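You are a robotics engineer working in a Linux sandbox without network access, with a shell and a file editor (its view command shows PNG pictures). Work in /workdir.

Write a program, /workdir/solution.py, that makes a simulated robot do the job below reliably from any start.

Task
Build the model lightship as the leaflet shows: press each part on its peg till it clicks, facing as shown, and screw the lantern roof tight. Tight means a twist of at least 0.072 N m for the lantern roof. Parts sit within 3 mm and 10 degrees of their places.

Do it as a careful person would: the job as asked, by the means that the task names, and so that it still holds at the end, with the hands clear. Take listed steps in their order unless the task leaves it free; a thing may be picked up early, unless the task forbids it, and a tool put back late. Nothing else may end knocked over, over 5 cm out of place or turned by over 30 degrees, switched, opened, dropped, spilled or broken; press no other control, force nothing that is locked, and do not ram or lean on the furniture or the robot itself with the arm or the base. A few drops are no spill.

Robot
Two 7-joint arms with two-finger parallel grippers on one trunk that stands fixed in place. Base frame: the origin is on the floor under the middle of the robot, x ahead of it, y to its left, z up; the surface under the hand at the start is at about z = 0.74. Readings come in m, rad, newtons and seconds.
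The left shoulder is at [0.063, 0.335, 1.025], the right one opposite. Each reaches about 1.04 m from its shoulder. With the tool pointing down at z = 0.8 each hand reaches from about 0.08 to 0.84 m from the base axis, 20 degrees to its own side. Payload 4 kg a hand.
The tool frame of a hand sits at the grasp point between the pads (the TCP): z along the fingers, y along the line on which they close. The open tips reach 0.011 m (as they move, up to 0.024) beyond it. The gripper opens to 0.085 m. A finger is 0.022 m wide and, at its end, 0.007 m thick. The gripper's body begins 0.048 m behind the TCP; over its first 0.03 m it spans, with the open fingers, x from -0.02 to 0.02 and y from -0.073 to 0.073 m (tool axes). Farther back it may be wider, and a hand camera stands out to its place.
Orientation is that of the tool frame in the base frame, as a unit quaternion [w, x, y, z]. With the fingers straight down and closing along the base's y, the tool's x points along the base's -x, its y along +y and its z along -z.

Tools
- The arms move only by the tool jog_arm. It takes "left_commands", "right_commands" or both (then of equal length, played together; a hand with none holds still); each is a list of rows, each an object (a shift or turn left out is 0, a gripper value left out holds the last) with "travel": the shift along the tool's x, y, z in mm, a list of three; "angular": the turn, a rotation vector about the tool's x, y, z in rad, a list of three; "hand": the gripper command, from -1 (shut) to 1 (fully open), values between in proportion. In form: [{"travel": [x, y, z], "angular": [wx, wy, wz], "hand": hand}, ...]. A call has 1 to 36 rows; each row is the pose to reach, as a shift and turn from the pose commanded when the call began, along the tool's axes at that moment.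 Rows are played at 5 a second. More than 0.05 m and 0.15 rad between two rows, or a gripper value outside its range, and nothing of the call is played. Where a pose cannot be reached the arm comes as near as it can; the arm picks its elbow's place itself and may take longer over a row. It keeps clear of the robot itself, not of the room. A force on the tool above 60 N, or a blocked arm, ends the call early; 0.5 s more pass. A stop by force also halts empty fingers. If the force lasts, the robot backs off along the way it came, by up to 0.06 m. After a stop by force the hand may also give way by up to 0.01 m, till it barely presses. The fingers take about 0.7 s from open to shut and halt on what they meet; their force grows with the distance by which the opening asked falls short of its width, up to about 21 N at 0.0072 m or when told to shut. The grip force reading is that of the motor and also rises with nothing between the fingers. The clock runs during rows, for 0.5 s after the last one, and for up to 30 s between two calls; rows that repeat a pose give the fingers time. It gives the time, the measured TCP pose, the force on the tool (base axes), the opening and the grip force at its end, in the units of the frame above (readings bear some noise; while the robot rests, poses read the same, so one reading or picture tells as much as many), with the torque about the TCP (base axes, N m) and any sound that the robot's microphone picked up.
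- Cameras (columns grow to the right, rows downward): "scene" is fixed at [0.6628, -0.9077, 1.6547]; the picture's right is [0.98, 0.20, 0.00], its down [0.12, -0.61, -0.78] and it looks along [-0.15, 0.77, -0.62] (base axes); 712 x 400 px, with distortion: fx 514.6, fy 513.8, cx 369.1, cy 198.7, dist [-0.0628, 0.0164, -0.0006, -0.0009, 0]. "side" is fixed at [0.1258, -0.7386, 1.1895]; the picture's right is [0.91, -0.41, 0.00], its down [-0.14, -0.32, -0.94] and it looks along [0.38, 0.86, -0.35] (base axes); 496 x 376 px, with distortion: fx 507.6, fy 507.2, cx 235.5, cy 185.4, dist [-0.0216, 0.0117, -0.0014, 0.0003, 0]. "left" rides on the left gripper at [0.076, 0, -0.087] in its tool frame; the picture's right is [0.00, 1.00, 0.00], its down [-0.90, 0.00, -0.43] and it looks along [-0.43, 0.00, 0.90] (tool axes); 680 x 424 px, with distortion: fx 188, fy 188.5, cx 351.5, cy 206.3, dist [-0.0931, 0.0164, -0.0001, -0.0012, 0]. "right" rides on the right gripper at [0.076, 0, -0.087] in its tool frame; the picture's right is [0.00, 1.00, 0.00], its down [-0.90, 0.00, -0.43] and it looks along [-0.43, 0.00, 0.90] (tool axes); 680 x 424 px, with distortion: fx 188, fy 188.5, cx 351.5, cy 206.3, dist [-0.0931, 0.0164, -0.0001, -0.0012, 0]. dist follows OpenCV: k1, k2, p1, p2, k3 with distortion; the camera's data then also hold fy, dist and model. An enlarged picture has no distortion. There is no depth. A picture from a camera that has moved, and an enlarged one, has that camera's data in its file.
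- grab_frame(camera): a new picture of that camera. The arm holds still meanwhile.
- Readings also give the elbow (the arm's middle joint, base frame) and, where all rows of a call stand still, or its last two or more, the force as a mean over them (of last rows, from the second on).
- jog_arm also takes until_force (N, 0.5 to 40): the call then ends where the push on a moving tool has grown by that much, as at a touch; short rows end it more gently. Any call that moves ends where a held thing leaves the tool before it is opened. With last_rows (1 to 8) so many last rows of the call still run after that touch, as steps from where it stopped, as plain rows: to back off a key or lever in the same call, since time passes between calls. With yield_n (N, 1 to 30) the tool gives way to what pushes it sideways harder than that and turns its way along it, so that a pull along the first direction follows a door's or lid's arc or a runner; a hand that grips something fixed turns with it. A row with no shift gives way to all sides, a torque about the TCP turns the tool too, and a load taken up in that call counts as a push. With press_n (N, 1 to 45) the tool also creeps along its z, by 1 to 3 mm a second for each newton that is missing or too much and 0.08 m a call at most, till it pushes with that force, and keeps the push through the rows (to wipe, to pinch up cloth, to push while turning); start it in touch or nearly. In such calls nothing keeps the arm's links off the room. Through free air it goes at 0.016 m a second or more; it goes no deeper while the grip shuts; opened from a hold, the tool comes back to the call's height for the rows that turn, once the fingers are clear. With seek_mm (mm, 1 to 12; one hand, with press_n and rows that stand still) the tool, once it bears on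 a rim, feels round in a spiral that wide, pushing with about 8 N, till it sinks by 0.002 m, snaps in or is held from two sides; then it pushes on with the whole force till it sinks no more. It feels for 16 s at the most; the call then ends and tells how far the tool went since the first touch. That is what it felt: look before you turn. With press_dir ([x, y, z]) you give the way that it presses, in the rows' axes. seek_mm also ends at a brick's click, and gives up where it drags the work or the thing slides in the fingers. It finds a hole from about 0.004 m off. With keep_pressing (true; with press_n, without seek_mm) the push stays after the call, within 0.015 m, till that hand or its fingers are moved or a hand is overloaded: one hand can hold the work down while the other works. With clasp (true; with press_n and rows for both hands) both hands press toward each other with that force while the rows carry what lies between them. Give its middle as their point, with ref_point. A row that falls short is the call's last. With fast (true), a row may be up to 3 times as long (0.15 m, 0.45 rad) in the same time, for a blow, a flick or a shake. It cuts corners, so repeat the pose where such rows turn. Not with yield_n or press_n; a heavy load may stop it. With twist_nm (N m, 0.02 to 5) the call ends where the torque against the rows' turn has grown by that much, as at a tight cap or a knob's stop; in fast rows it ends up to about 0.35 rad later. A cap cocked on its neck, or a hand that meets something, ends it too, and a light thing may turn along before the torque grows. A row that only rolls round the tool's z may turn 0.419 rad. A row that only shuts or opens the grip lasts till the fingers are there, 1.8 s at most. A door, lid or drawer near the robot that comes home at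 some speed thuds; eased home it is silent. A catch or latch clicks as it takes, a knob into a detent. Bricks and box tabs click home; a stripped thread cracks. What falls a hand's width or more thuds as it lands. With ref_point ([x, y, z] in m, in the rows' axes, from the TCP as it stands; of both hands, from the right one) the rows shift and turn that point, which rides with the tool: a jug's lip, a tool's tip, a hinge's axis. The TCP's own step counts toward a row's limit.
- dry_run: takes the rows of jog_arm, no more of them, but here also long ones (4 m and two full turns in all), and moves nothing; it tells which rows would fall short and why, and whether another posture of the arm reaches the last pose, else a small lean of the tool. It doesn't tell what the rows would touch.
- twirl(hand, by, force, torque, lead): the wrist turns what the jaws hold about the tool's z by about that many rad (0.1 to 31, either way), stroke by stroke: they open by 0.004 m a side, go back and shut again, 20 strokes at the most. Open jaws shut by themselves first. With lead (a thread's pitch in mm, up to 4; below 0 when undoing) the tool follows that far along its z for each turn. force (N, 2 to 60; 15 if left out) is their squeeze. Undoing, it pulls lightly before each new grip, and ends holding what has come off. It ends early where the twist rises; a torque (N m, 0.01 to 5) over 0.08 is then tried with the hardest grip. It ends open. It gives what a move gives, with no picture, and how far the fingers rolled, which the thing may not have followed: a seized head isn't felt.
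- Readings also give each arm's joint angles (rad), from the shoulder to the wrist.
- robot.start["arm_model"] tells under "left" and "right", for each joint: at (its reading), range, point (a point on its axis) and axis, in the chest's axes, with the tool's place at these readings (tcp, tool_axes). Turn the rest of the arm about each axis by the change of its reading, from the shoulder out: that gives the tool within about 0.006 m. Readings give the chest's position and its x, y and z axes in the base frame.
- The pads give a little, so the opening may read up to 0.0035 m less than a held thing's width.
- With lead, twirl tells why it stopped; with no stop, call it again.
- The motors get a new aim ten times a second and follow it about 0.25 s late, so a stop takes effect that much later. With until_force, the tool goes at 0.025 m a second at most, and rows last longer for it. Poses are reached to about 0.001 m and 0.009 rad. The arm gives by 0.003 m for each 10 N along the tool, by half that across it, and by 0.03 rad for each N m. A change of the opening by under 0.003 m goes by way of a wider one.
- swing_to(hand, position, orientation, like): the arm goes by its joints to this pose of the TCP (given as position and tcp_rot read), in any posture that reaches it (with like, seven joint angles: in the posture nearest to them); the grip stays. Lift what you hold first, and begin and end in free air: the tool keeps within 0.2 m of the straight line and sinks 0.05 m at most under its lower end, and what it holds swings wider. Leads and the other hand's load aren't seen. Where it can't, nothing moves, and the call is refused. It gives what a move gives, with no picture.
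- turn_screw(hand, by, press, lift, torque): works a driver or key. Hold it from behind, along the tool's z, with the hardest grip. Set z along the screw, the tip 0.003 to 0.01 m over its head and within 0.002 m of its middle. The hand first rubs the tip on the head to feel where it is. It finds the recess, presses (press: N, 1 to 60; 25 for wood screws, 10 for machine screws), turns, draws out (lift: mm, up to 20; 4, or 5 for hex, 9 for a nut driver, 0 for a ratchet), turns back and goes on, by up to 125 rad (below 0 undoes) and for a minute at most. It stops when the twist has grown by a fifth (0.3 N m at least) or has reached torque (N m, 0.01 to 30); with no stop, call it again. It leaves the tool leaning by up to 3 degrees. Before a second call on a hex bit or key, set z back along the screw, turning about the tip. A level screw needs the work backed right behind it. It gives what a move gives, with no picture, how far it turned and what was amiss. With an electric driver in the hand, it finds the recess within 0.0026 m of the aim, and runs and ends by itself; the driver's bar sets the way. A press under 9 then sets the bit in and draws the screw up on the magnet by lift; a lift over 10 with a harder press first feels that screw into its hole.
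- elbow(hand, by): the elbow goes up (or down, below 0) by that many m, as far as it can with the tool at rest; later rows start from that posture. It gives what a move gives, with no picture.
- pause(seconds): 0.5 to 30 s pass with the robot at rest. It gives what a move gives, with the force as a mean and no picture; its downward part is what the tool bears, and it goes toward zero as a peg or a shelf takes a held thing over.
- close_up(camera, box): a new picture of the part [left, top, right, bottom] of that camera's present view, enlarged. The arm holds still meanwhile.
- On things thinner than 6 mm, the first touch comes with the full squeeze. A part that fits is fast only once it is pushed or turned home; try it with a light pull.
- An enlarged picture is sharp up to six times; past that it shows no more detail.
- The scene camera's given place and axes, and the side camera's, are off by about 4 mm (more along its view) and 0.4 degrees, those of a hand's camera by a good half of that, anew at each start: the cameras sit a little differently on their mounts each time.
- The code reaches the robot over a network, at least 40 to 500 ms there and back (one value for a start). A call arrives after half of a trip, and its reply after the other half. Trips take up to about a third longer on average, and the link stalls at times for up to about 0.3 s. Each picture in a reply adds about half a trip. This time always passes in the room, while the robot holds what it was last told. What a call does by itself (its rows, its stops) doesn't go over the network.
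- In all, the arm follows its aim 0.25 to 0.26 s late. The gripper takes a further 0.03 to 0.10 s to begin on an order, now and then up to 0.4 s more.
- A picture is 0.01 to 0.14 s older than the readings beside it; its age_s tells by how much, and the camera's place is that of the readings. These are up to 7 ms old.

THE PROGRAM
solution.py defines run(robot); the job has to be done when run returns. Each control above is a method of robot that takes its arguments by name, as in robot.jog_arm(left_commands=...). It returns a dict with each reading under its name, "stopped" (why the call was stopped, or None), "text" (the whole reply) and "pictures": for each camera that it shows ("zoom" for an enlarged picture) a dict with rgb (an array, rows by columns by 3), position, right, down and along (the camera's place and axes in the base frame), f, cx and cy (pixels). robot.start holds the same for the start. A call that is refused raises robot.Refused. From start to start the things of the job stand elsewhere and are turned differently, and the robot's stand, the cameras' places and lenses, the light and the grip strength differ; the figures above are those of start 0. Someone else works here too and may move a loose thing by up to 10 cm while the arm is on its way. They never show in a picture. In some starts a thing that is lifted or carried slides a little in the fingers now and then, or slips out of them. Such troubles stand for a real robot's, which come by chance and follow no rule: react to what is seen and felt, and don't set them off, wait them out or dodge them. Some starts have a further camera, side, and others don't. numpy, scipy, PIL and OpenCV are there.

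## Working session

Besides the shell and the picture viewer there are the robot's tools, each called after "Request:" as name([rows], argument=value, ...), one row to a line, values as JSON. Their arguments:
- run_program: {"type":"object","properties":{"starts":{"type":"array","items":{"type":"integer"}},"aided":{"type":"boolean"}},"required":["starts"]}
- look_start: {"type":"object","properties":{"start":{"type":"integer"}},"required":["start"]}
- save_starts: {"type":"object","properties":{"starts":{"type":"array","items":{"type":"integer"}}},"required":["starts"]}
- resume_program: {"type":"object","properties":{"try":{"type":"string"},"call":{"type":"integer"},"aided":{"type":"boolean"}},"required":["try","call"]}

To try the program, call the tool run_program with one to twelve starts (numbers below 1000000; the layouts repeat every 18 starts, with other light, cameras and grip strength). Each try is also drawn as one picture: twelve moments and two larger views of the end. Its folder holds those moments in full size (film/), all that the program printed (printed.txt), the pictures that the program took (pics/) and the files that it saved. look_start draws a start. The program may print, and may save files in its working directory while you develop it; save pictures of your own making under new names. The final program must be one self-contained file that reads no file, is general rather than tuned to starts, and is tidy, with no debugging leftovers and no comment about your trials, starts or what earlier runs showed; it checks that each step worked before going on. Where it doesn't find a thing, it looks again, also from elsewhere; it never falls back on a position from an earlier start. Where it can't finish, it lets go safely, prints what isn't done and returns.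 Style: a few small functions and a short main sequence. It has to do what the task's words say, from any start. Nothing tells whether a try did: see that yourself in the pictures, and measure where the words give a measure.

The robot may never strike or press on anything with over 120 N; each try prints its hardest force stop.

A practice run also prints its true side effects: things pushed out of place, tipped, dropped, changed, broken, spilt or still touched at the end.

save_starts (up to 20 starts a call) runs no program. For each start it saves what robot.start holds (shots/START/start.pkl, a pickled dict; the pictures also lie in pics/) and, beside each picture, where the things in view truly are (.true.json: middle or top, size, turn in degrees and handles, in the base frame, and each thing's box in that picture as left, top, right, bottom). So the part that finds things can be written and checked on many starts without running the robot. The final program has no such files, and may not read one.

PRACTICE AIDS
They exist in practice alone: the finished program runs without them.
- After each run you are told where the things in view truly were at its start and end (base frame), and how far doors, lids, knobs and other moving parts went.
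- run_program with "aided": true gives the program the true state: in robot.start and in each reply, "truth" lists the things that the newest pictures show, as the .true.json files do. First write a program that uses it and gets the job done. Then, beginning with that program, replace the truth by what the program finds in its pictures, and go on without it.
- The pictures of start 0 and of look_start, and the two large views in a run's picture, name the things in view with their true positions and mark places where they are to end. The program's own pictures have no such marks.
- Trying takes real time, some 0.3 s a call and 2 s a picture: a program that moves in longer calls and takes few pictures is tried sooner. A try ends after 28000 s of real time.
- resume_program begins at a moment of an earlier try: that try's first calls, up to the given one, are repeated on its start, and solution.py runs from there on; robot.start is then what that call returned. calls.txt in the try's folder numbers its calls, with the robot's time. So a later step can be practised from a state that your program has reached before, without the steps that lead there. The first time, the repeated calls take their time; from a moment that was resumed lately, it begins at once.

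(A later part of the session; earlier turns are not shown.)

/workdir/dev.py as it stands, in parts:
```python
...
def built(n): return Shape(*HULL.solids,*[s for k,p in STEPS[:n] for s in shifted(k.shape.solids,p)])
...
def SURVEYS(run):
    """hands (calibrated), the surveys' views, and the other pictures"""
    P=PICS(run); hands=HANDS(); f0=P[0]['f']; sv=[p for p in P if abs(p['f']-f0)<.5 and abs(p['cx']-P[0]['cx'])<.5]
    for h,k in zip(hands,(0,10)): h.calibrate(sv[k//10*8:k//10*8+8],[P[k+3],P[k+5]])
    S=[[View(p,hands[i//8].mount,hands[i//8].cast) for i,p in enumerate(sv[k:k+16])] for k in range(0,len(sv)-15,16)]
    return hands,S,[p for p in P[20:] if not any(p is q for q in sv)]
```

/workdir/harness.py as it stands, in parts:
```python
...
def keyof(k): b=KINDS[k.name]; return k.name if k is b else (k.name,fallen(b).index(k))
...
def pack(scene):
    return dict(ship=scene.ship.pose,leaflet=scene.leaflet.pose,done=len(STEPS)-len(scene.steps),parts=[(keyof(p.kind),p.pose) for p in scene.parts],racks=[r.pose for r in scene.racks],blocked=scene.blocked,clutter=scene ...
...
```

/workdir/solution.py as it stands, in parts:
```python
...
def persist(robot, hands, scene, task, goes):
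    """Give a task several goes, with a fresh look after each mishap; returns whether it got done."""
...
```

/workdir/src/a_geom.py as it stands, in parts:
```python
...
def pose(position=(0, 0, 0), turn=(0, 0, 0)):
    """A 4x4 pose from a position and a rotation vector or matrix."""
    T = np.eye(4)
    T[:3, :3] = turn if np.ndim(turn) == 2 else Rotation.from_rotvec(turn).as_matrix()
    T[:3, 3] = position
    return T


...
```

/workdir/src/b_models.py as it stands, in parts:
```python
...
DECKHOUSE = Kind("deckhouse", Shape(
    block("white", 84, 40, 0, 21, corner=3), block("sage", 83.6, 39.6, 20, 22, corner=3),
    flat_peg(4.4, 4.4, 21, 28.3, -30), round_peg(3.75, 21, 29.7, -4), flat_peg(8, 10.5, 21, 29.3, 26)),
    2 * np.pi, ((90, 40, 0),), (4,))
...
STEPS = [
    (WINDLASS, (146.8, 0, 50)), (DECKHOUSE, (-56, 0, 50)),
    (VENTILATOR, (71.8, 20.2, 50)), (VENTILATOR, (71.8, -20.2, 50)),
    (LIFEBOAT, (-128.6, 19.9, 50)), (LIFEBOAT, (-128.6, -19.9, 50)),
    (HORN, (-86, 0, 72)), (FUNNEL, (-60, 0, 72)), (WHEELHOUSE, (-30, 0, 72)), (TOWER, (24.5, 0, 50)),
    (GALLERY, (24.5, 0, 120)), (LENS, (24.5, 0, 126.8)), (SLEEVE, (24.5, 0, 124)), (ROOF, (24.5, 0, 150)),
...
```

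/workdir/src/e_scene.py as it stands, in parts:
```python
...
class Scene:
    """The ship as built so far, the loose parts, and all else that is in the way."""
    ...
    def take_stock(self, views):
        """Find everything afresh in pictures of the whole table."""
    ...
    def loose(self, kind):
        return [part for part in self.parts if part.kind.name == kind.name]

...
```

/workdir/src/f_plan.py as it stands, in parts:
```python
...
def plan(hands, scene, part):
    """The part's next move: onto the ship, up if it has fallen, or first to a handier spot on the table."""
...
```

View /workdir/v/t.png

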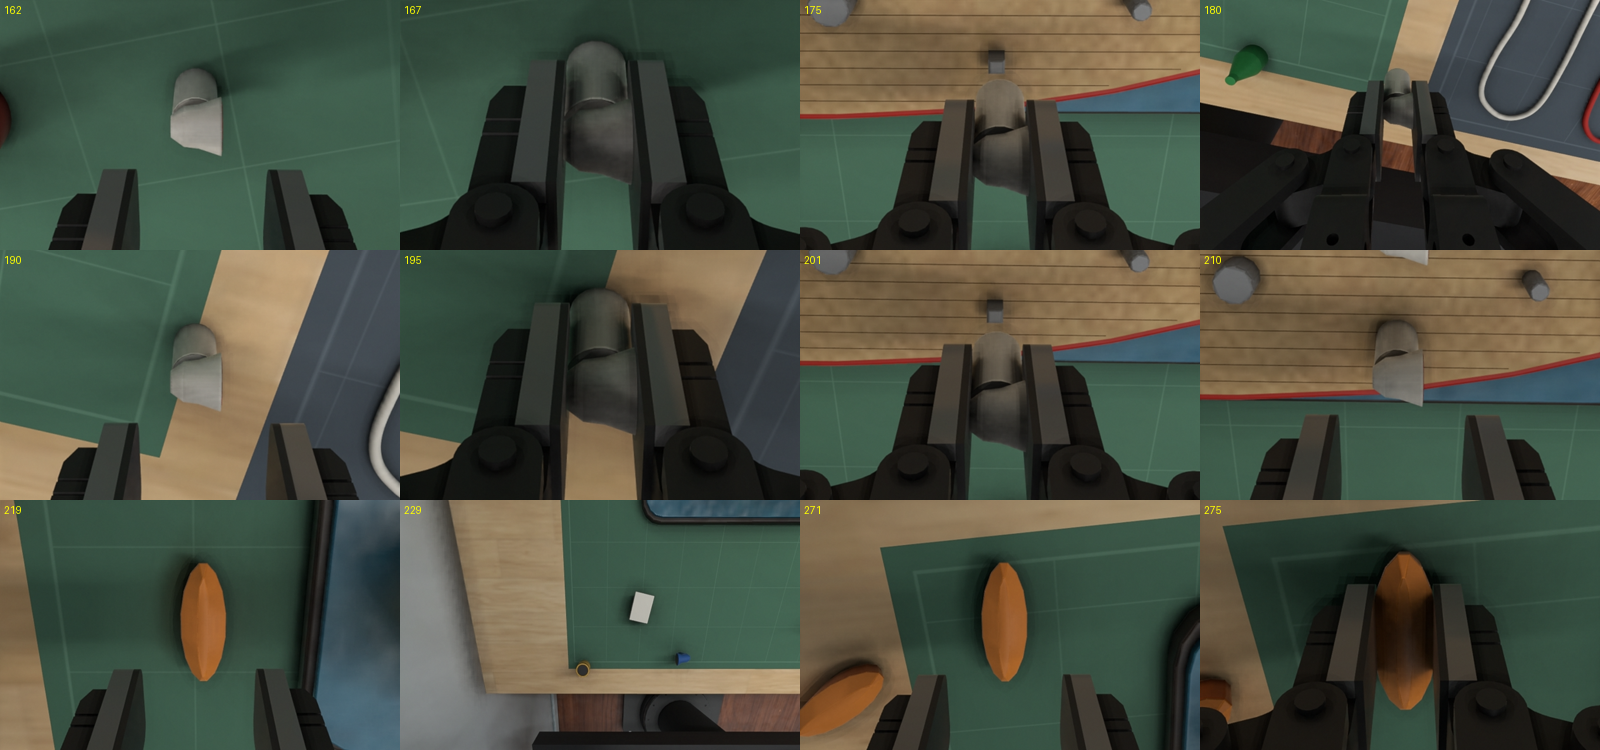

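Request:
run_program(starts=[80,212,72,73,75,76])

```text
start 80: the program ran to its end; ended at 1230 s after 559 calls; force stops 0; side effects: none; picture: runs/037_start80/film.png
truly, at the start (base frame, m): lightship hull middle [0.543, 0.003, 0.771], turned -93.0 degrees; railed gallery middle [0.693, -0.281, 0.746], turned 2.0 degrees; beacon lens middle [0.43, -0.092, 0.749], turned 4.0 degrees; lantern sleeve middle [0.289, -0.117, 0.753], turned -51.0 degrees; deckhouse middle [0.383, 0.128, 0.755], turned 68.0 degrees; windlass middle [0.459, 0.245, 0.75], turned -135.0 degrees; lifeboat middle [0.599, 0.254, 0.747], turned 48.0 degrees; lifeboat middle [0.416, 0.359, 0.747], turned 11.0 degrees; ventilator middle [0.347, -0.04, 0.757], turned 113.0 degrees; ventilator middle [0.435, 0.202, 0.757], turned 83.0 degrees; wheelhouse middle [0.432, -0.026, 0.751], turned -170.0 degrees; ship funnel middle [0.364, 0.049, 0.761], turned -39.0 degrees; fog horn middle [0.613, 0.314, 0.757], turned 26.0 degrees; light tower middle [0.329, 0.221, 0.793], turned -100.0 degrees; lantern roof middle [0.308, 0.149, 0.752], turned 146.0 degrees; mast middle [0.493, -0.24, 0.8], turned -90.0 degrees
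truly, at the end (base frame, m): lightship hull middle [0.544, 0.003, 0.771], turned -93.0 degrees; railed gallery middle [0.543, -0.021, 0.866], turned -17.0 degrees; beacon lens middle [0.542, -0.021, 0.877], turned -27.0 degrees; lantern sleeve middle [0.543, -0.021, 0.877], turned -70.0 degrees; deckhouse middle [0.547, 0.058, 0.805], turned -94.0 degrees; windlass middle [0.536, -0.144, 0.8], turned -93.0 degrees; lifeboat middle [0.531, 0.132, 0.798], turned -94.0 degrees; lifeboat middle [0.571, 0.13, 0.798], turned -93.0 degrees; ventilator middle [0.56, -0.07, 0.807], turned -92.0 degrees; ventilator middle [0.52, -0.068, 0.807], turned -93.0 degrees; wheelhouse middle [0.545, 0.032, 0.823], turned 87.0 degrees; ship funnel middle [0.547, 0.062, 0.833], turned -85.0 degrees; fog horn middle [0.549, 0.092, 0.83], turned -94.0 degrees; light tower middle [0.543, -0.022, 0.844], turned -104.0 degrees; lantern roof middle [0.543, -0.022, 0.902], turned 133.0 degrees; mast middle [0.538, -0.108, 0.844], turned -77.0 degrees
the windlass has clicked home
the deckhouse has clicked home
the ventilator has clicked home
the ventilator has clicked home
the lifeboat has clicked home
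the lifeboat has clicked home
the fog horn is on its seat
the fog horn has clicked home
the funnel is on its seat
the funnel has clicked home
the wheelhouse is on its seat
the wheelhouse has clicked home
the light tower has clicked home
the railed gallery is on its seat
the beacon lens is on its seat
the lantern sleeve is on its seat
the lantern roof is tight
the lantern roof is on its seat
the buoy has clicked home
the mast has clicked home
the mast has clicked home

start 212: the program ran to its end; ended at 1178 s after 572 calls; force stops 0; side effects: none; picture: runs/037_start212/film.png
truly, at the start (base frame, m): lightship hull middle [0.507, 0.128, 0.771], turned -90.0 degrees; railed gallery middle [0.389, 0.051, 0.746], turned -92.0 degrees; beacon lens middle [0.297, 0.186, 0.749], turned 43.0 degrees; lantern sleeve middle [0.351, -0.1, 0.753], turned -164.0 degrees; deckhouse middle [0.576, 0.415, 0.755], turned -135.0 degrees; windlass middle [0.394, 0.418, 0.75], turned 174.0 degrees; lifeboat middle [0.29, 0.333, 0.747], turned 53.0 degrees; lifeboat middle [0.455, 0.445, 0.747], turned 23.0 degrees; ventilator middle [0.356, -0.025, 0.757], turned 148.0 degrees; ventilator middle [0.226, 0.354, 0.757], turned 51.0 degrees; wheelhouse middle [0.265, 0.049, 0.751], turned -55.0 degrees; ship funnel middle [0.346, 0.351, 0.761], turned -178.0 degrees; fog horn middle [0.367, 0.128, 0.757], turned 147.0 degrees; light tower middle [0.375, 0.244, 0.793], turned 82.0 degrees; lantern roof middle [0.327, -0.196, 0.752], turned 11.0 degrees; mast middle [0.443, -0.14, 0.8], turned -90.0 degrees
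truly, at the end (base frame, m): lightship hull middle [0.507, 0.128, 0.771], turned -90.0 degrees; railed gallery middle [0.507, 0.103, 0.866], turned -78.0 degrees; beacon lens middle [0.507, 0.103, 0.877], turned 42.0 degrees; lantern sleeve middle [0.507, 0.102, 0.877], turned -123.0 degrees; deckhouse middle [0.507, 0.183, 0.805], turned -89.0 degrees; windlass middle [0.507, -0.02, 0.8], turned 90.0 degrees; lifeboat middle [0.487, 0.256, 0.798], turned -91.0 degrees; lifeboat middle [0.527, 0.256, 0.798], turned -90.0 degrees; ventilator middle [0.527, 0.056, 0.807], turned -89.0 degrees; ventilator middle [0.487, 0.056, 0.807], turned -88.0 degrees; wheelhouse middle [0.507, 0.157, 0.823], turned -90.0 degrees; ship funnel middle [0.507, 0.187, 0.833], turned 92.0 degrees; fog horn middle [0.507, 0.217, 0.83], turned -91.0 degrees; light tower middle [0.507, 0.103, 0.844], turned 66.0 degrees; lantern roof middle [0.507, 0.103, 0.902], turned 18.0 degrees; mast middle [0.507, 0.016, 0.844], turned -75.0 degrees
the windlass has slid in the fingers
the windlass has clicked home
the deckhouse has clicked home
the ventilator has clicked home
the ventilator has slid in the fingers
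the ventilator has clicked home
the lifeboat has clicked home
the lifeboat has clicked home
the fog horn is on its seat
the fog horn has clicked home
the funnel is on its seat
the funnel has clicked home
the wheelhouse is on its seat
the wheelhouse has clicked home
the light tower has clicked home
the railed gallery is on its seat
the beacon lens is on its seat
the lantern sleeve is on its seat
the lantern roof is tight
the lantern roof is on its seat
the buoy has clicked home
the mast has clicked home
the mast has clicked home

start 72: the program ran to its end; ended at 1686 s after 671 calls; force stops 0; side effects: none; picture: runs/037_start72/film.png
truly, at the start (base frame, m): lightship hull middle [0.554, 0.11, 0.771], turned -88.0 degrees; railed gallery middle [0.716, -0.142, 0.746], turned -119.0 degrees; beacon lens middle [0.488, -0.234, 0.749], turned -159.0 degrees; lantern sleeve middle [0.403, 0.023, 0.753], turned -96.0 degrees; deckhouse middle [0.414, 0.182, 0.755], turned -28.0 degrees; windlass middle [0.548, 0.436, 0.75], turned -2.0 degrees; lifeboat middle [0.332, -0.018, 0.747], turned 72.0 degrees; lifeboat middle [0.361, 0.369, 0.747], turned 50.0 degrees; ventilator middle [0.298, 0.302, 0.757], turned -33.0 degrees; ventilator middle [0.381, -0.02, 0.757], turned -178.0 degrees; wheelhouse middle [0.394, -0.075, 0.751], turned -42.0 degrees; ship funnel middle [0.438, 0.38, 0.761], turned -124.0 degrees; fog horn middle [0.494, 0.464, 0.757], turned -177.0 degrees; light tower middle [0.412, 0.26, 0.793], turned -27.0 degrees; lantern roof middle [0.297, 0.115, 0.752], turned 37.0 degrees; mast middle [0.493, -0.19, 0.8], turned -90.0 degrees
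truly, at the end (base frame, m): lightship hull middle [0.554, 0.11, 0.771], turned -87.0 degrees; railed gallery middle [0.555, 0.086, 0.866], turned -12.0 degrees; beacon lens middle [0.555, 0.086, 0.877], turned -175.0 degrees; lantern sleeve middle [0.555, 0.086, 0.877], turned -80.0 degrees; deckhouse middle [0.552, 0.165, 0.805], turned -87.0 degrees; windlass middle [0.561, -0.037, 0.8], turned 93.0 degrees; lifeboat middle [0.569, 0.239, 0.798], turned 92.0 degrees; lifeboat middle [0.529, 0.237, 0.798], turned -89.0 degrees; ventilator middle [0.578, 0.039, 0.807], turned -87.0 degrees; ventilator middle [0.538, 0.037, 0.807], turned -87.0 degrees; wheelhouse middle [0.553, 0.139, 0.823], turned -87.0 degrees; ship funnel middle [0.552, 0.169, 0.833], turned 149.0 degrees; fog horn middle [0.55, 0.199, 0.83], turned -88.0 degrees; light tower middle [0.555, 0.086, 0.844], turned -40.0 degrees; lantern roof middle [0.555, 0.086, 0.902], turned 45.0 degrees; mast middle [0.547, 0.278, 0.844], turned -57.0 degrees
the windlass has clicked home
the deckhouse has clicked home
the ventilator slipped out of the fingers
the ventilator has clicked home
the ventilator has clicked home
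the lifeboat has clicked home
the lifeboat has clicked home
the fog horn is on its seat
the fog horn has clicked home
the funnel is on its seat
the funnel has clicked home
the wheelhouse is on its seat
the wheelhouse has clicked home
the light tower has clicked home
the railed gallery is on its seat
the beacon lens is on its seat
the lantern sleeve is on its seat
the lantern roof is tight
the lantern roof is on its seat
the buoy has clicked home
the mast has clicked home
the mast slipped out of the fingers
the mast has clicked home

start 73: the program ran to its end; ended at 1125 s after 566 calls; force stops 0; side effects: none; picture: runs/037_start73/film.png
truly, at the start (base frame, m): lightship hull middle [0.506, 0.009, 0.771], turned -91.0 degrees; railed gallery middle [0.387, 0.014, 0.746], turned -141.0 degrees; beacon lens middle [0.353, -0.069, 0.749], turned -125.0 degrees; lantern sleeve middle [0.371, -0.23, 0.753], turned 70.0 degrees; deckhouse middle [0.641, 0.393, 0.755], turned 129.0 degrees; windlass middle [0.577, 0.295, 0.75], turned 60.0 degrees; lifeboat middle [0.302, 0.401, 0.747], turned 4.0 degrees; lifeboat middle [0.322, 0.205, 0.747], turned 165.0 degrees; ventilator middle [0.455, 0.257, 0.757], turned 59.0 degrees; ventilator middle [0.299, -0.032, 0.757], turned 87.0 degrees; wheelhouse middle [0.467, 0.315, 0.751], turned 54.0 degrees; ship funnel middle [0.399, 0.157, 0.761], turned -141.0 degrees; fog horn middle [0.351, 0.256, 0.757], turned -52.0 degrees; light tower middle [0.35, 0.077, 0.793], turned 88.0 degrees; lantern roof middle [0.608, -0.197, 0.752], turned -1.0 degrees; mast middle [0.443, -0.24, 0.8], turned -90.0 degrees
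truly, at the end (base frame, m): lightship hull middle [0.506, 0.009, 0.771], turned -91.0 degrees; railed gallery middle [0.506, -0.016, 0.866], turned -127.0 degrees; beacon lens middle [0.506, -0.016, 0.877], turned -144.0 degrees; lantern sleeve middle [0.505, -0.015, 0.877], turned 84.0 degrees; deckhouse middle [0.507, 0.064, 0.805], turned -90.0 degrees; windlass middle [0.504, -0.139, 0.8], turned 89.0 degrees; lifeboat middle [0.488, 0.137, 0.798], turned -90.0 degrees; lifeboat middle [0.528, 0.136, 0.798], turned 88.0 degrees; ventilator middle [0.485, -0.063, 0.807], turned -91.0 degrees; ventilator middle [0.525, -0.064, 0.807], turned -90.0 degrees; wheelhouse middle [0.507, 0.038, 0.823], turned -91.0 degrees; ship funnel middle [0.507, 0.068, 0.833], turned 158.0 degrees; fog horn middle [0.507, 0.098, 0.83], turned -92.0 degrees; light tower middle [0.506, -0.016, 0.844], turned 101.0 degrees; lantern roof middle [0.506, -0.016, 0.902], turned 5.0 degrees; mast middle [0.509, 0.177, 0.844], turned -30.0 degrees
the windlass has clicked home
the deckhouse has clicked home
the ventilator has clicked home
the ventilator has clicked home
the lifeboat has clicked home
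the lifeboat has clicked home
the fog horn is on its seat
the fog horn has clicked home
the funnel is on its seat
the funnel has clicked home
the wheelhouse is on its seat
the deckhouse has sprung loose
the deckhouse has clicked home
the light tower has clicked home
the railed gallery is on its seat
the beacon lens is on its seat
the lantern sleeve is on its seat
the lantern roof is tight
the lantern roof is on its seat
the buoy has clicked home
the mast has clicked home
the mast has clicked home

start 75: the program did not end by itself; ended at 226 s after 129 calls; force stops 0; side effects: none; picture: runs/037_start75/film.png
truly, at the start (base frame, m): lightship hull middle [0.685, 0.033, 0.771], turned -91.0 degrees; railed gallery middle [0.47, -0.008, 0.746], turned 67.0 degrees; beacon lens middle [0.584, -0.122, 0.749], turned -41.0 degrees; lantern sleeve middle [0.432, -0.092, 0.753], turned 161.0 degrees; deckhouse middle [0.55, 0.119, 0.755], turned -86.0 degrees; windlass middle [0.653, 0.273, 0.75], turned 4.0 degrees; lifeboat middle [0.471, 0.411, 0.747], turned -33.0 degrees; lifeboat middle [0.633, 0.327, 0.747], turned 43.0 degrees; ventilator middle [0.456, 0.355, 0.757], turned -64.0 degrees; ventilator middle [0.577, -0.06, 0.757], turned 45.0 degrees; wheelhouse middle [0.579, 0.014, 0.751], turned 12.0 degrees; ship funnel middle [0.561, 0.237, 0.761], turned 75.0 degrees; fog horn middle [0.697, 0.363, 0.757], turned -78.0 degrees; light tower middle [0.552, 0.323, 0.793], turned 100.0 degrees; lantern roof middle [0.49, -0.212, 0.752], turned 137.0 degrees; mast middle [0.643, -0.24, 0.8], turned -90.0 degrees
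truly, at the end (base frame, m): lightship hull middle [0.685, 0.033, 0.771], turned -91.0 degrees; railed gallery middle [0.47, -0.008, 0.746], turned 67.0 degrees; beacon lens middle [0.584, -0.122, 0.749], turned -41.0 degrees; lantern sleeve middle [0.432, -0.092, 0.753], turned 161.0 degrees; deckhouse middle [0.577, 0.106, 0.755], turned -87.0 degrees; windlass middle [0.683, -0.115, 0.8], turned 90.0 degrees; lifeboat middle [0.471, 0.411, 0.747], turned -33.0 degrees; lifeboat middle [0.633, 0.327, 0.747], turned 43.0 degrees; ventilator middle [0.456, 0.355, 0.757], turned -64.0 degrees; ventilator middle [0.577, -0.06, 0.757], turned 45.0 degrees; wheelhouse middle [0.579, 0.014, 0.751], turned 12.0 degrees; ship funnel middle [0.561, 0.237, 0.761], turned 75.0 degrees; fog horn middle [0.697, 0.363, 0.757], turned -78.0 degrees; light tower middle [0.552, 0.323, 0.793], turned 100.0 degrees; lantern roof middle [0.49, -0.212, 0.752], turned 137.0 degrees; mast middle [0.643, -0.24, 0.8], turned -90.0 degrees
the windlass has clicked home
the deckhouse slipped out of the fingers

start 76: the program ran to its end; ended at 1058 s after 516 calls; force stops 0; side effects: none; picture: runs/037_start76/film.png
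truly, at the start (base frame, m): lightship hull middle [0.522, 0.056, 0.771], turned -90.0 degrees; railed gallery middle [0.345, -0.2, 0.746], turned 52.0 degrees; beacon lens middle [0.38, 0.088, 0.749], turned -174.0 degrees; lantern sleeve middle [0.419, -0.106, 0.753], turned -58.0 degrees; deckhouse middle [0.366, 0.391, 0.755], turned -105.0 degrees; windlass middle [0.54, 0.394, 0.75], turned 166.0 degrees; lifeboat middle [0.313, -0.034, 0.747], turned -135.0 degrees; lifeboat middle [0.649, 0.327, 0.747], turned -24.0 degrees; ventilator middle [0.355, 0.26, 0.757], turned 111.0 degrees; ventilator middle [0.531, 0.316, 0.757], turned -19.0 degrees; wheelhouse middle [0.329, 0.086, 0.751], turned -61.0 degrees; ship funnel middle [0.388, 0.149, 0.761], turned -48.0 degrees; fog horn middle [0.403, 0.298, 0.757], turned 155.0 degrees; light tower middle [0.32, 0.308, 0.793], turned -42.0 degrees; lantern roof middle [0.361, -0.099, 0.752], turned 167.0 degrees; mast middle [0.493, -0.19, 0.8], turned -90.0 degrees
truly, at the end (base frame, m): lightship hull middle [0.522, 0.056, 0.771], turned -90.0 degrees; railed gallery middle [0.522, 0.03, 0.866], turned 64.0 degrees; beacon lens middle [0.522, 0.03, 0.877], turned -160.0 degrees; lantern sleeve middle [0.522, 0.03, 0.877], turned -45.0 degrees; deckhouse middle [0.522, 0.111, 0.805], turned -89.0 degrees; windlass middle [0.522, -0.092, 0.8], turned 90.0 degrees; lifeboat middle [0.542, 0.184, 0.798], turned -89.0 degrees; lifeboat middle [0.502, 0.184, 0.798], turned -90.0 degrees; ventilator middle [0.502, -0.017, 0.807], turned -90.0 degrees; ventilator middle [0.542, -0.017, 0.807], turned -90.0 degrees; wheelhouse middle [0.522, 0.085, 0.823], turned -90.0 degrees; ship funnel middle [0.522,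 0.115, 0.833], turned -108.0 degrees; fog horn middle [0.522, 0.144, 0.83], turned -92.0 degrees; light tower middle [0.522, 0.031, 0.844], turned -74.0 degrees; lantern roof middle [0.522, 0.031, 0.902], turned 158.0 degrees; mast middle [0.522, 0.224, 0.844], turned -60.0 degrees
the windlass has clicked home
the deckhouse has clicked home
the ventilator has clicked home
the ventilator has clicked home
the lifeboat has clicked home
the lifeboat has clicked home
the fog horn is on its seat
the fog horn has clicked home
the funnel is on its seat
the funnel has clicked home
the wheelhouse is on its seat
the deckhouse has sprung loose
the deckhouse has clicked home
the light tower has clicked home
the railed gallery is on its seat
the beacon lens is on its seat
the lantern sleeve is on its seat
the lantern roof is tight
the lantern roof is on its seat
the buoy has clicked home
the mast has clicked home
the mast has clicked home
```

```bash
cd /workdir; ls -la --time-style=full-iso runs/037_start75 runs/037_start75/pics | tail -22; cat runs/037_start75/printed.txt; tail -8 runs/037_start75/calls.txt; free -m; cat /sys/fs/cgroup/memory.max /sys/fs/cgroup/memory.events 2>/dev/null
```

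```text
-rw-r--r-- 1 agent agent    199 1970-01-01 00:00:00.000000000 +0000 127_zoom.json
-rw-r--r-- 1 agent agent 321147 1970-01-01 00:00:00.000000000 +0000 127_zoom.png
-rw-r--r-- 1 agent agent    197 1970-01-01 00:00:00.000000000 +0000 129_zoom.json
-rw-r--r-- 1 agent agent 310845 1970-01-01 00:00:00.000000000 +0000 129_zoom.png
-rw-r--r-- 1 agent agent    200 1970-01-01 00:00:00.000000000 +0000 131_zoom.json
-rw-r--r-- 1 agent agent 300060 1970-01-01 00:00:00.000000000 +0000 131_zoom.png
-rw-r--r-- 1 agent agent    198 1970-01-01 00:00:00.000000000 +0000 136_zoom.json
-rw-r--r-- 1 agent agent 312409 1970-01-01 00:00:00.000000000 +0000 136_zoom.png
-rw-r--r-- 1 agent agent    200 1970-01-01 00:00:00.000000000 +0000 138_zoom.json
-rw-r--r-- 1 agent agent 336746 1970-01-01 00:00:00.000000000 +0000 138_zoom.png
-rw-r--r-- 1 agent agent    197 1970-01-01 00:00:00.000000000 +0000 140_zoom.json
-rw-r--r-- 1 agent agent 348948 1970-01-01 00:00:00.000000000 +0000 140_zoom.png
-rw-r--r-- 1 agent agent    200 1970-01-01 00:00:00.000000000 +0000 142_zoom.json
-rw-r--r-- 1 agent agent 361865 1970-01-01 00:00:00.000000000 +0000 142_zoom.png
-rw-r--r-- 1 agent agent    196 1970-01-01 00:00:00.000000000 +0000 145_zoom.json
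-rw-r--r-- 1 agent agent 370650 1970-01-01 00:00:00.000000000 +0000 145_zoom.png
-rw-r--r-- 1 agent agent    198 1970-01-01 00:00:00.000000000 +0000 147_zoom.json
-rw-r--r-- 1 agent agent 339534 1970-01-01 00:00:00.000000000 +0000 147_zoom.png
-rw-r--r-- 1 agent agent    197 1970-01-01 00:00:00.000000000 +0000 149_zoom.json
-rw-r--r-- 1 agent agent 321411 1970-01-01 00:00:00.000000000 +0000 149_zoom.png
-rw-r--r-- 1 agent agent    197 1970-01-01 00:00:00.000000000 +0000 151_zoom.json
-rw-r--r-- 1 agent agent 303650 1970-01-01 00:00:00.000000000 +0000 151_zoom.png
the windlass has clicked home
the deckhouse slipped out of the fingers
122 216.4 s jog_arm
123 216.6 s close_up
124 218.5 s jog_arm
125 218.7 s close_up
126 220.6 s jog_arm
127 220.8 s close_up
128 223.6 s jog_arm
129 225.9 s swing_to
               total        used        free      shared  buff/cache   available
Mem:            3984         286        3774          13          95        3697
Swap:              0           0           0
```

View /workdir/runs/037_start75/film.png

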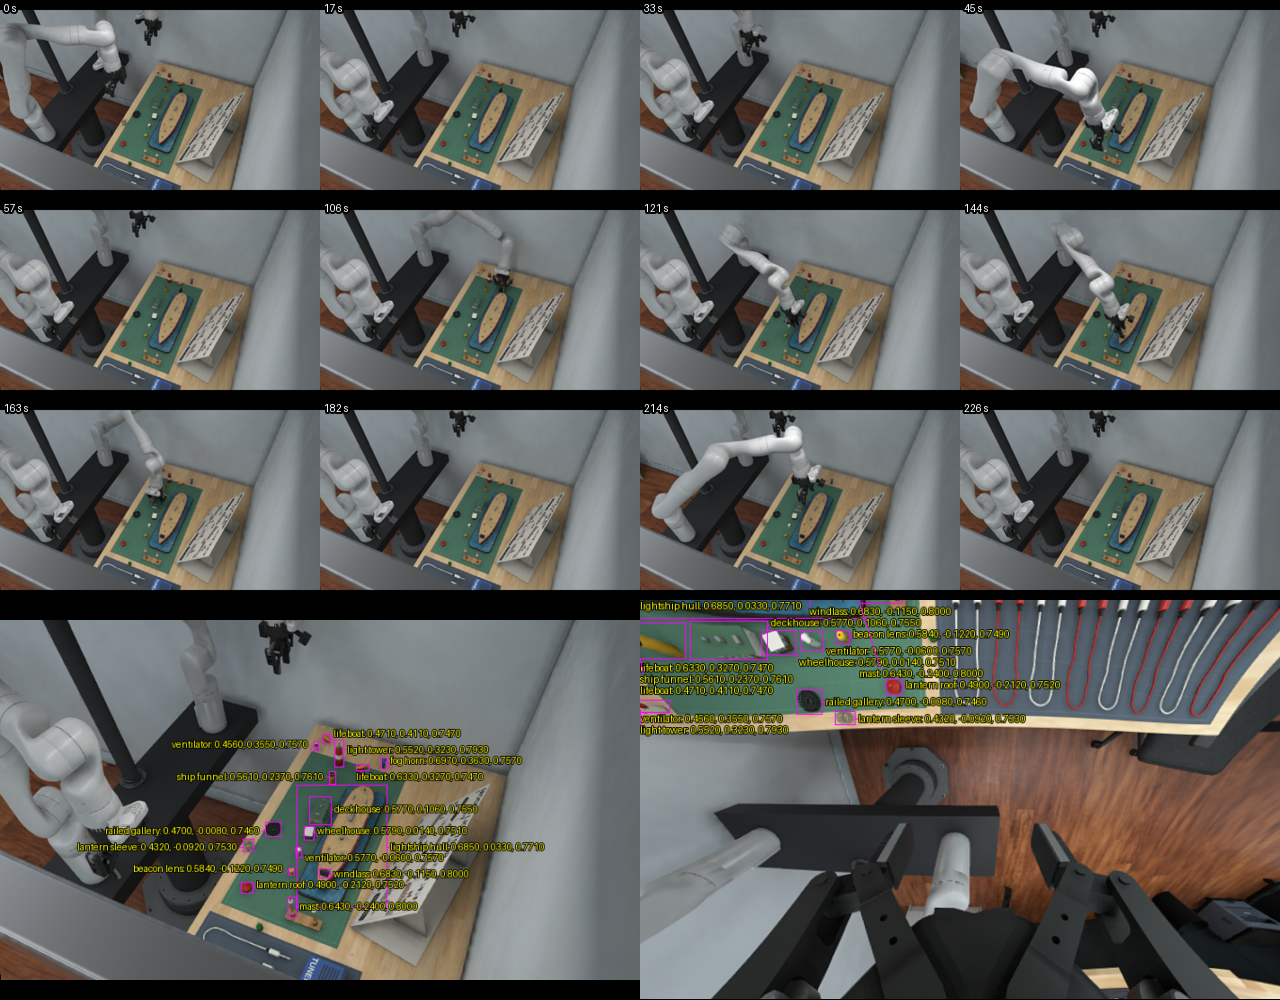

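```bash
cd /workdir; export OMP_NUM_THREADS=1 OPENBLAS_NUM_THREADS=1; dmesg 2>/dev/null | tail -5
cat > tmp/x9.py <<'EOF'
exec(open('dev.py').read())
import resource,cProfile,pstats
def mem(): return resource.getrusage(resource.RUSAGE_SELF).ru_maxrss//1024
run='037_start75'
hands,S,O=SURVEYS(run); print(run,len(S),mem(),flush=True)
t=time.time(); sc=Scene(); sc.take_stock(S[0]); print('first',time.time()-t,mem(),flush=True)
sc.steps=list(STEPS[1:]); sc.ship.shape=built(1); sc.mishaps=1
p=sc.loose(DECKHOUSE)[0]; sc.flops.append(plan(hands,sc,p))
t=time.time()
def trace(tag,**k):
    if tag=='finds': print(round(time.time()-t),mem(),[(round(float(s),2),keyof(p.kind),p.pose[:3,3].round(3).tolist()) for s,p in sorted(k['finds'],key=lambda x:-x[0])[:2]],flush=True)
    if tag=='stranger': print('  stranger?',keyof(k['part'].kind),k['part'].pose[:3,3],round(k['then'],2),round(k['now'],2),flush=True)
sc.take_stock(S[1]); print('second',time.time()-t,mem(),flush=True)
pickle.dump(pack(sc),open('tmp/sc1_75.pkl','wb'))
t=time.time()
for p in sc.loose(DECKHOUSE): m=plan(hands,sc,p); print(keyof(p.kind),p.pose[:3,3],m.cost,m.final,time.time()-t,mem(),flush=True)
EOF
timeout 570 python tmp/x9.py
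```

```text
037_start75 2 356
first 41.33130860328674 733
81 972 [(0.34, ('deckhouse', 2), [0.928, -0.458, 0.74]), (0.33, ('deckhouse', 2), [0.906, -0.48, 0.74])]
  stranger? ('deckhouse', 2) [ 0.928 -0.458  0.74 ] 0.38 0.43
  stranger? ('deckhouse', 2) [ 0.906 -0.48   0.74 ] 0.37 0.41
  stranger? deckhouse [0.577 0.105 0.74 ] 0.05 0.39
83 993 [(0.44, 'mast', [0.643, -0.241, 0.746]), (0.42, 'mast', [0.706, -0.24, 0.746])]
83 999 [(0.62, 'railed gallery', [0.469, -0.008, 0.74])]
86 1021 [(0.84, 'wheelhouse', [0.578, 0.013, 0.74]), (0.23, 'wheelhouse', [0.895, -0.45, 0.74])]
88 1030 [(0.83, 'lifeboat', [0.469, 0.409, 0.74]), (0.83, 'lifeboat', [0.631, 0.325, 0.74])]
89 1041 [(0.84, 'lantern roof', [0.489, -0.213, 0.74]), (0.22, 'lantern roof', [0.554, 0.321, 0.74])]
89 1044 [(0.54, 'light tower', [0.551, 0.322, 0.74])]
90 1061 [(0.73, 'beacon lens', [0.584, -0.123, 0.74]), (0.12, 'beacon lens', [0.559, 0.232, 0.74])]
90 1071 [(0.61, 'funnel', [0.56, 0.236, 0.74])]
91 1084 [(0.38, 'buoy', [0.577, -0.304, 0.74])]
93 1102 [(0.43, 'fog horn', [0.697, 0.36, 0.74])]
99 1111 [(0.56, 'ventilator', [0.576, -0.062, 0.74]), (0.46, 'ventilator', [0.455, 0.354, 0.74])]
100 1123 [(0.39, 'lantern sleeve', [0.431, -0.092, 0.74]), (0.13, 'lantern sleeve', [0.901, -0.455, 0.74])]
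second 100.12721848487854 1123
deckhouse [0.577 0.105 0.74 ] 3.0148280361644533 True 0.3125488758087158 1123
```

```bash
cd /workdir; cat harness.py | head -90
```

```text
# ---- development harness
import pickle, time, traceback, os, json, sys
TRACE=[]; CALLS=[]; CTX={'n0':0}
KINDS={k.name:k for k,_ in STEPS}
def mm(x): return '['+' '.join('%.1f'%v for v in np.ravel(x)*1e3)+']'
def deg(a): return '%.1f'%np.degrees(a)
class Proxy:
    def __init__(s,r): s.r=r; s.start=r.start; s.Refused=r.Refused
    def __getattr__(s,name):
        def call(**kw):
            t0=time.time()
            if len(CALLS)>=CTX.get('calls',1e9): CTX['stop']=0; raise KeyboardInterrupt
            try: rep=getattr(s.r,name)(**kw); CTX[name]=CTX.get(name,0)+time.time()-t0
            except s.Refused as e: CALLS.append((name,kw,{'refused':str(e)})); print('REFUSED',name,e); raise
            CALLS.append((name,kw,rep)); CTX['t']=rep.get('t',CTX.get('t'))
            if rep.get('truth'): CTX['truth']=rep['truth']
            odd={k:v for k,v in rep.items() if not k.startswith(('left_','right_','left joints','right joints','chest','stopped in row','head pan','hardest','stops so')) and k not in('t','text','stopped','truth','pictures') and v!='snap'}
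            st=rep.get('stopped')
            if st and 'as was asked' in st: st=None
            if (odd or st) and name not in('twirl','close_up'): print('   !',ncall(),name,st or '',odd or '')
            return rep
        return call
def support(view,shape,T,covers=()):
    w=evidence(view,seen_edges(view,shape,T,covers),T,0.3*MM)[2]; return w.sum()/max(len(w),30)
def ncall(): return CTX['n0']+len(CALLS)
def keyof(k): b=KINDS[k.name]; return k.name if k is b else (k.name,fallen(b).index(k))
def kindof(n): return KINDS[n] if isinstance(n,str) else fallen(KINDS[n[0]])[n[1]]
def pack(scene):
    return dict(ship=scene.ship.pose,leaflet=scene.leaflet.pose,done=len(STEPS)-len(scene.steps),parts=[(keyof(p.kind),p.pose) for p in scene.parts],racks=[r.pose for r in scene.racks],blocked=scene.blocked,clutter=scene.clutter,slack=scene.slack and STEPS.index(scene.slack),mishaps=scene.mishaps)
def built(n): return Shape(*HULL.solids,*[s for k,p in STEPS[:n] for s in shifted(k.shape.solids,p)])
def unpack(d):
    s=Scene(); s.ship=Thing(built(d['done']),d['ship']); s.leaflet=Thing(LEAFLET,d['leaflet']); s.steps=list(STEPS[d['done']:]); s.known=True; s.mishaps=d.get('mishaps',0)
    s.parts=[Thing(kindof(n).shape,T,kindof(n)) for n,T in d['parts']]; s.racks=[Thing(RACK,T) for T in d['racks']]; s.blocked,s.clutter=b,_=d['blocked'],d['clutter']
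    s.wall=((np.arange(len(b))-len(b)//2)*CELL+MIDDLE[1])[b.mean(1)<.6].max(); s.slack=d.get('slack') and STEPS[d['slack']]
    return s
def checkpoint(hands,scene):
    n=len(STEPS)-len(scene.steps)
    TRACE.append(dict(tag='state',call=ncall(),scene=pack(scene),hands=[(h.mount,h.bias,h.cast) for h in hands]))
    if time.time()-CTX['t0']>CTX.get('cap',1e9): CTX['stop']=0; raise KeyboardInterrupt
    if n>=CTX.get('stop',99) and not scene.slack: raise KeyboardInterrupt
def true_of(kind,T):
    c=[t for t in CTX.get('truth',[]) if t['name'].endswith(kind.name)]
    if not c: return ''
    m=apply(T,kind.shape.middle); t=min(c,key=lambda t:np.linalg.norm(t['centre'][:2]-m[:2]))
    return ' vs true '+mm(m-t['centre'])+(' '+deg(wrap(yaw_of(T)-np.radians(t['yaw']),kind.period)) if kind.period else '')+(f" TILT {t['tilt']}" if t['tilt']>1 else '')
def trace(tag,**k):
    h=k.get('hand'); v=k.get('view'); e=dict(tag=tag,call=ncall()); o=None
    if h is not None:
        e.update(side=h.side,tool=h.tool,opening=h.opening,mount=h.mount,cast=h.cast,held=h.held,t=h.reply['t']); ax=upright((0,0,0),yaw_of(h.tool))[:3,:3]
        F=h.reply[h.side+'_wrist_force']
    if v is not None: e['view']=max(i for i,c in enumerate(CALLS) if c[0]=='close_up')
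    if 'part' in k: p=k['part']; e.update(kind=keyof(p.kind),pose=p.pose)
    if 'scene' in k: sc=k['scene']; e.update(ship=sc.ship.pose,done=len(STEPS)-len(sc.steps))
    if tag=='scene':
        e['scene']=pack(sc); want=[kk.name for kk,_ in sc.steps]
        for p in sc.parts: want.remove(p.kind.name)
        o=f"ship {mm(sc.ship.pose[:2,3])} {deg(yaw_of(sc.ship.pose))} wall {sc.wall:.3f} missing {want} fallen {[(keyof(p.kind),mm(p.pose[:3,3])) for p in sc.parts if p.kind.lean or p.pose[2,3]>.75]} t {CTX['t']} real {time.time()-CTX['t0']:.0f}"
    elif tag=='plan':
        m=k['move']; g=m.grasp; n=len(STEPS)-len(sc.steps)
        print(f'== {n} {sc.steps[0][0].name} call {ncall()} t {CTX.get("t")} real {time.time()-CTX["t0"]:.0f}',*([] if g is None else [g.hand.side,'final' if m.final else 'RELAY',f'cost {m.cost:.1f} tilt {deg(np.pi-lean_of(g.tool))} w {mm([g.widths[1]-.004,g.opening])} head',deg(yaw_of(m.start@g.tool)),deg(yaw_of(m.goal@g.tool)),'at',mm(m.start[:2,3])]))
        if g: e.update(grasp=g.tool,start=m.start,goal=m.goal,final=m.final)
    elif tag=='pre':
        f=sorted(k['found'],key=lambda x:-x[0]); e['found']=[(s,T) for s,w,T in f]; e['ways']=[keyof(w) for s,w,T in f]
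        o=' '.join('%.1f%s'%(s,'(way %d)'%keyof(w)[1] if w.lean else '') for s,w,_ in f[:4])+(f" d {mm((f[0][2]-p.pose)[:2,3])} {deg(wrap(yaw_of(f[0][2])-yaw_of(p.pose),p.kind.period or 1e-6))}{true_of(f[0][1],f[0][2])}" if f else '')
    elif tag=='grip': o=f"{mm(h.opening)} off {mm(difference(h.tool,k['tool'])[:3]@ax)} F {F}"
    elif tag=='load':
        T=e['T']=k['T']; o=f"d {mm((T-p.pose)[:3,3]@ax)} {mm(difference(T,p.pose)[3:]@ax)} like {likeness([v],p.shape,T,k['covers']):.2f} open {mm(h.opening)}{true_of(p.kind,T)}"
    elif tag=='ship':
        e['peg']=k['peg']; cov=k['covers']
        o=f"d {mm((sc.seat()-k['before'])[:2,3])} like {likeness([v],sc.ship.shape,sc.ship.pose,cov):.2f} peg {mm((k['peg']-sc.seat())[:3,3]@ax)} sup {support(v,sc.peg(),k['peg'],cov+[(sc.around_seat(False),sc.seat())]):.2f}"
    elif tag=='stranger': o=f"{keyof(p.kind)} {mm(p.pose[:3,3])} then {k['then']:.2f} now {k['now']:.2f}"
    elif tag=='located': o='%.2f'%likeness(k['views'],sc.ship.shape,k['T'])
    elif tag=='finds':
        f=sorted(k['finds'],key=lambda x:-x[0]); e['finds']=[(s,keyof(p.kind),p.pose) for s,p in f]
        if f and (f[0][0]<.2 or any(p.kind.lean for _,p in f)): o=' '.join(f'{s:.2f} {keyof(p.kind)} {mm(p.pose[:3,3])}' for s,p in f[:4])
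    elif tag=='tuck': o=f"elbow y {k['top'][1]+k['aside'][1]:.3f} -> {h.reply[h.side+'_elbow'][1]:.3f} call {ncall()}"
    elif tag=='swing':
        T=e['T']=k['T']; o=f"d {mm((T-p.pose)[:3,3]@ax)} {deg((difference(T,p.pose)[3:]@ax)[1])} like {likeness([v],p.shape,T,k['covers']):.2f}"
    elif tag=='tap': o=f"{k['force']} {h.side} tilt {deg(np.pi-lean_of(h.tool))} {mm((h.tool-k['tool'])[:3,3]@ax)} F {F} {h.heard}"
    elif tag in('above','push','down'):
        if k['goal'] is None: k['goal']=CTX['goal']
        CTX['goal']=k['goal']; e.update(goal=k['goal'],pose=h.part.pose,F=F); o=f"{k.get('trial',k.get('force'))} {mm((h.part.pose-k['goal'])[:3,3]@ax)} F {F} {'' if h.reply['stopped'] or tag=='above' else 'free'} {h.heard}"
    elif tag=='plumb': o=f'tilt {deg(np.pi-lean_of(h.tool))} strain {h.strain(h.tool):.2f} {h.reply[h.side+"_joint angles"]}'
    elif tag=='twirl': o=f"z {mm(h.tool[2,3]-TABLE)} M {h.reply[h.side+'_moment']} {({a:b for a,b in h.reply.items() if a in('fingers rolled','strokes','heard','stopped')})}"
    elif tag=='after':
        cov=k['covers']+[(sc.ship.shape,sc.ship.pose)]; T=fit([v],p.shape,sweep([v],p.shape,sc.seat(),(1e-4,1e-4,8*MM),0,cov),leeway((.1,.1,2),(1e-4,1e-4,.1)),cov,MM)
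        o=f"like {likeness([v],p.shape,sc.seat(),cov):.2f} dz {mm((T-sc.seat())[2,3])} {likeness([v],p.shape,T,cov):.2f}{true_of(p.kind,sc.seat())}"
    TRACE.append(e)
```

```bash
cd /workdir; sed -n 90,140p harness.py; cat > tmp/mon.sh <<'EOF'
while true; do echo "$(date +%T) avail $(free -m | awk '/Mem/{print $7}') | $(ps -eo rss,pcpu,etimes,comm --sort=-rss | awk 'NR>1 && $1>60000 {printf "%s:%dMB:%s%%:%ss ",$4,$1/1024,$2,$3}')"; sleep 10; done
EOF
nohup bash tmp/mon.sh > tmp/mon.txt 2>&1 &
```

```text
    TRACE.append(e)
    if o is not None: print('  ',tag,o)
    if tag=='mishap' and sc.mishaps>CTX.get('halt',99): raise KeyboardInterrupt
_run=run
def run(robot):
    CTX['t0']=time.time(); robot=Proxy(robot)
    try:
        if os.path.exists('/workdir/cfg.json'): CTX.update(json.load(open('/workdir/cfg.json')))
        CTX['start']=os.path.basename(os.getcwd()); CTX['robot']=robot
        if 'lab' in CTX: exec(open(CTX.get('labfile','/workdir/tmp/lab.py')).read(),globals())
        if robot.start.get('t',1)>0:
            d=pickle.load(open(f"/workdir/runs/{CTX['try']}/trace.pkl",'rb')); st=[e for e in d['trace'] if e['tag']=='state' and e['call']<=CTX['call']][-1]; CTX['d']=d
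            CTX['n0']=CTX['call']; now=robot.pause(seconds=0.5); robot.start={**d['start'],**{k:v for k,v in now.items() if k!='pictures'}}
            hands=[Hand(robot,'left'),Hand(robot,'right')]
            for h,(m,b,c) in zip(hands,st['hands']): h.mount,h.bias,h.cast=m,b,c
            scene=unpack(st['scene'])
            if 'exp' in CTX: exec(open(CTX['exp']).read(),globals()); experiment(robot,hands,scene)
            else: build(robot,hands,scene); stand_clear(robot,hands,scene)
        else: _run(robot)
    except KeyboardInterrupt: print('halted')
    except Exception: print(traceback.format_exc())
    [r.pop('pictures',None) for n,_,r in CALLS if n!='close_up']
    pickle.dump(dict(trace=TRACE,calls=CALLS,start=dict(robot.start)),open('trace.pkl','wb')); print('calls',ncall(),'t',CTX.get('t'),'real',round(time.time()-CTX['t0']),'cpu',round(time.process_time()),{k:round(CTX.get(k,0)) for k in('jog_arm','close_up','pause','twirl','swing_to','elbow')},'max elbow y',max(r['left_elbow'][1] for _,_,r in CALLS if 'left_elbow' in r))
```

```bash
cd /workdir; cp solution.py tmp/solution_v7.py; cat > tmp/stop_tail.py <<'EOF'

import resource, time
_take = Scene.take_stock
def _timed(self, views):
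    t, c = time.time(), time.process_time()
    print("stock begins; peak MB", resource.getrusage(resource.RUSAGE_SELF).ru_maxrss // 1024, flush=True)
    _take(self, views)
    print("stock took", round(time.time() - t), "s, cpu", round(time.process_time() - c), "peak MB",
          resource.getrusage(resource.RUSAGE_SELF).ru_maxrss // 1024, flush=True)
Scene.take_stock = _timed
print({n: resource.getrlimit(getattr(resource, n)) for n in ("RLIMIT_AS", "RLIMIT_CPU", "RLIMIT_DATA")}, cv2.getNumThreads())
def build(robot, hands, scene):
    while len(scene.steps) > 15 and persist(robot, hands, scene, fetch_next, 20):
        pass
EOF
cat tmp/solution_v7.py tmp/stop_tail.py > solution.py
```

```text
(no output)
```

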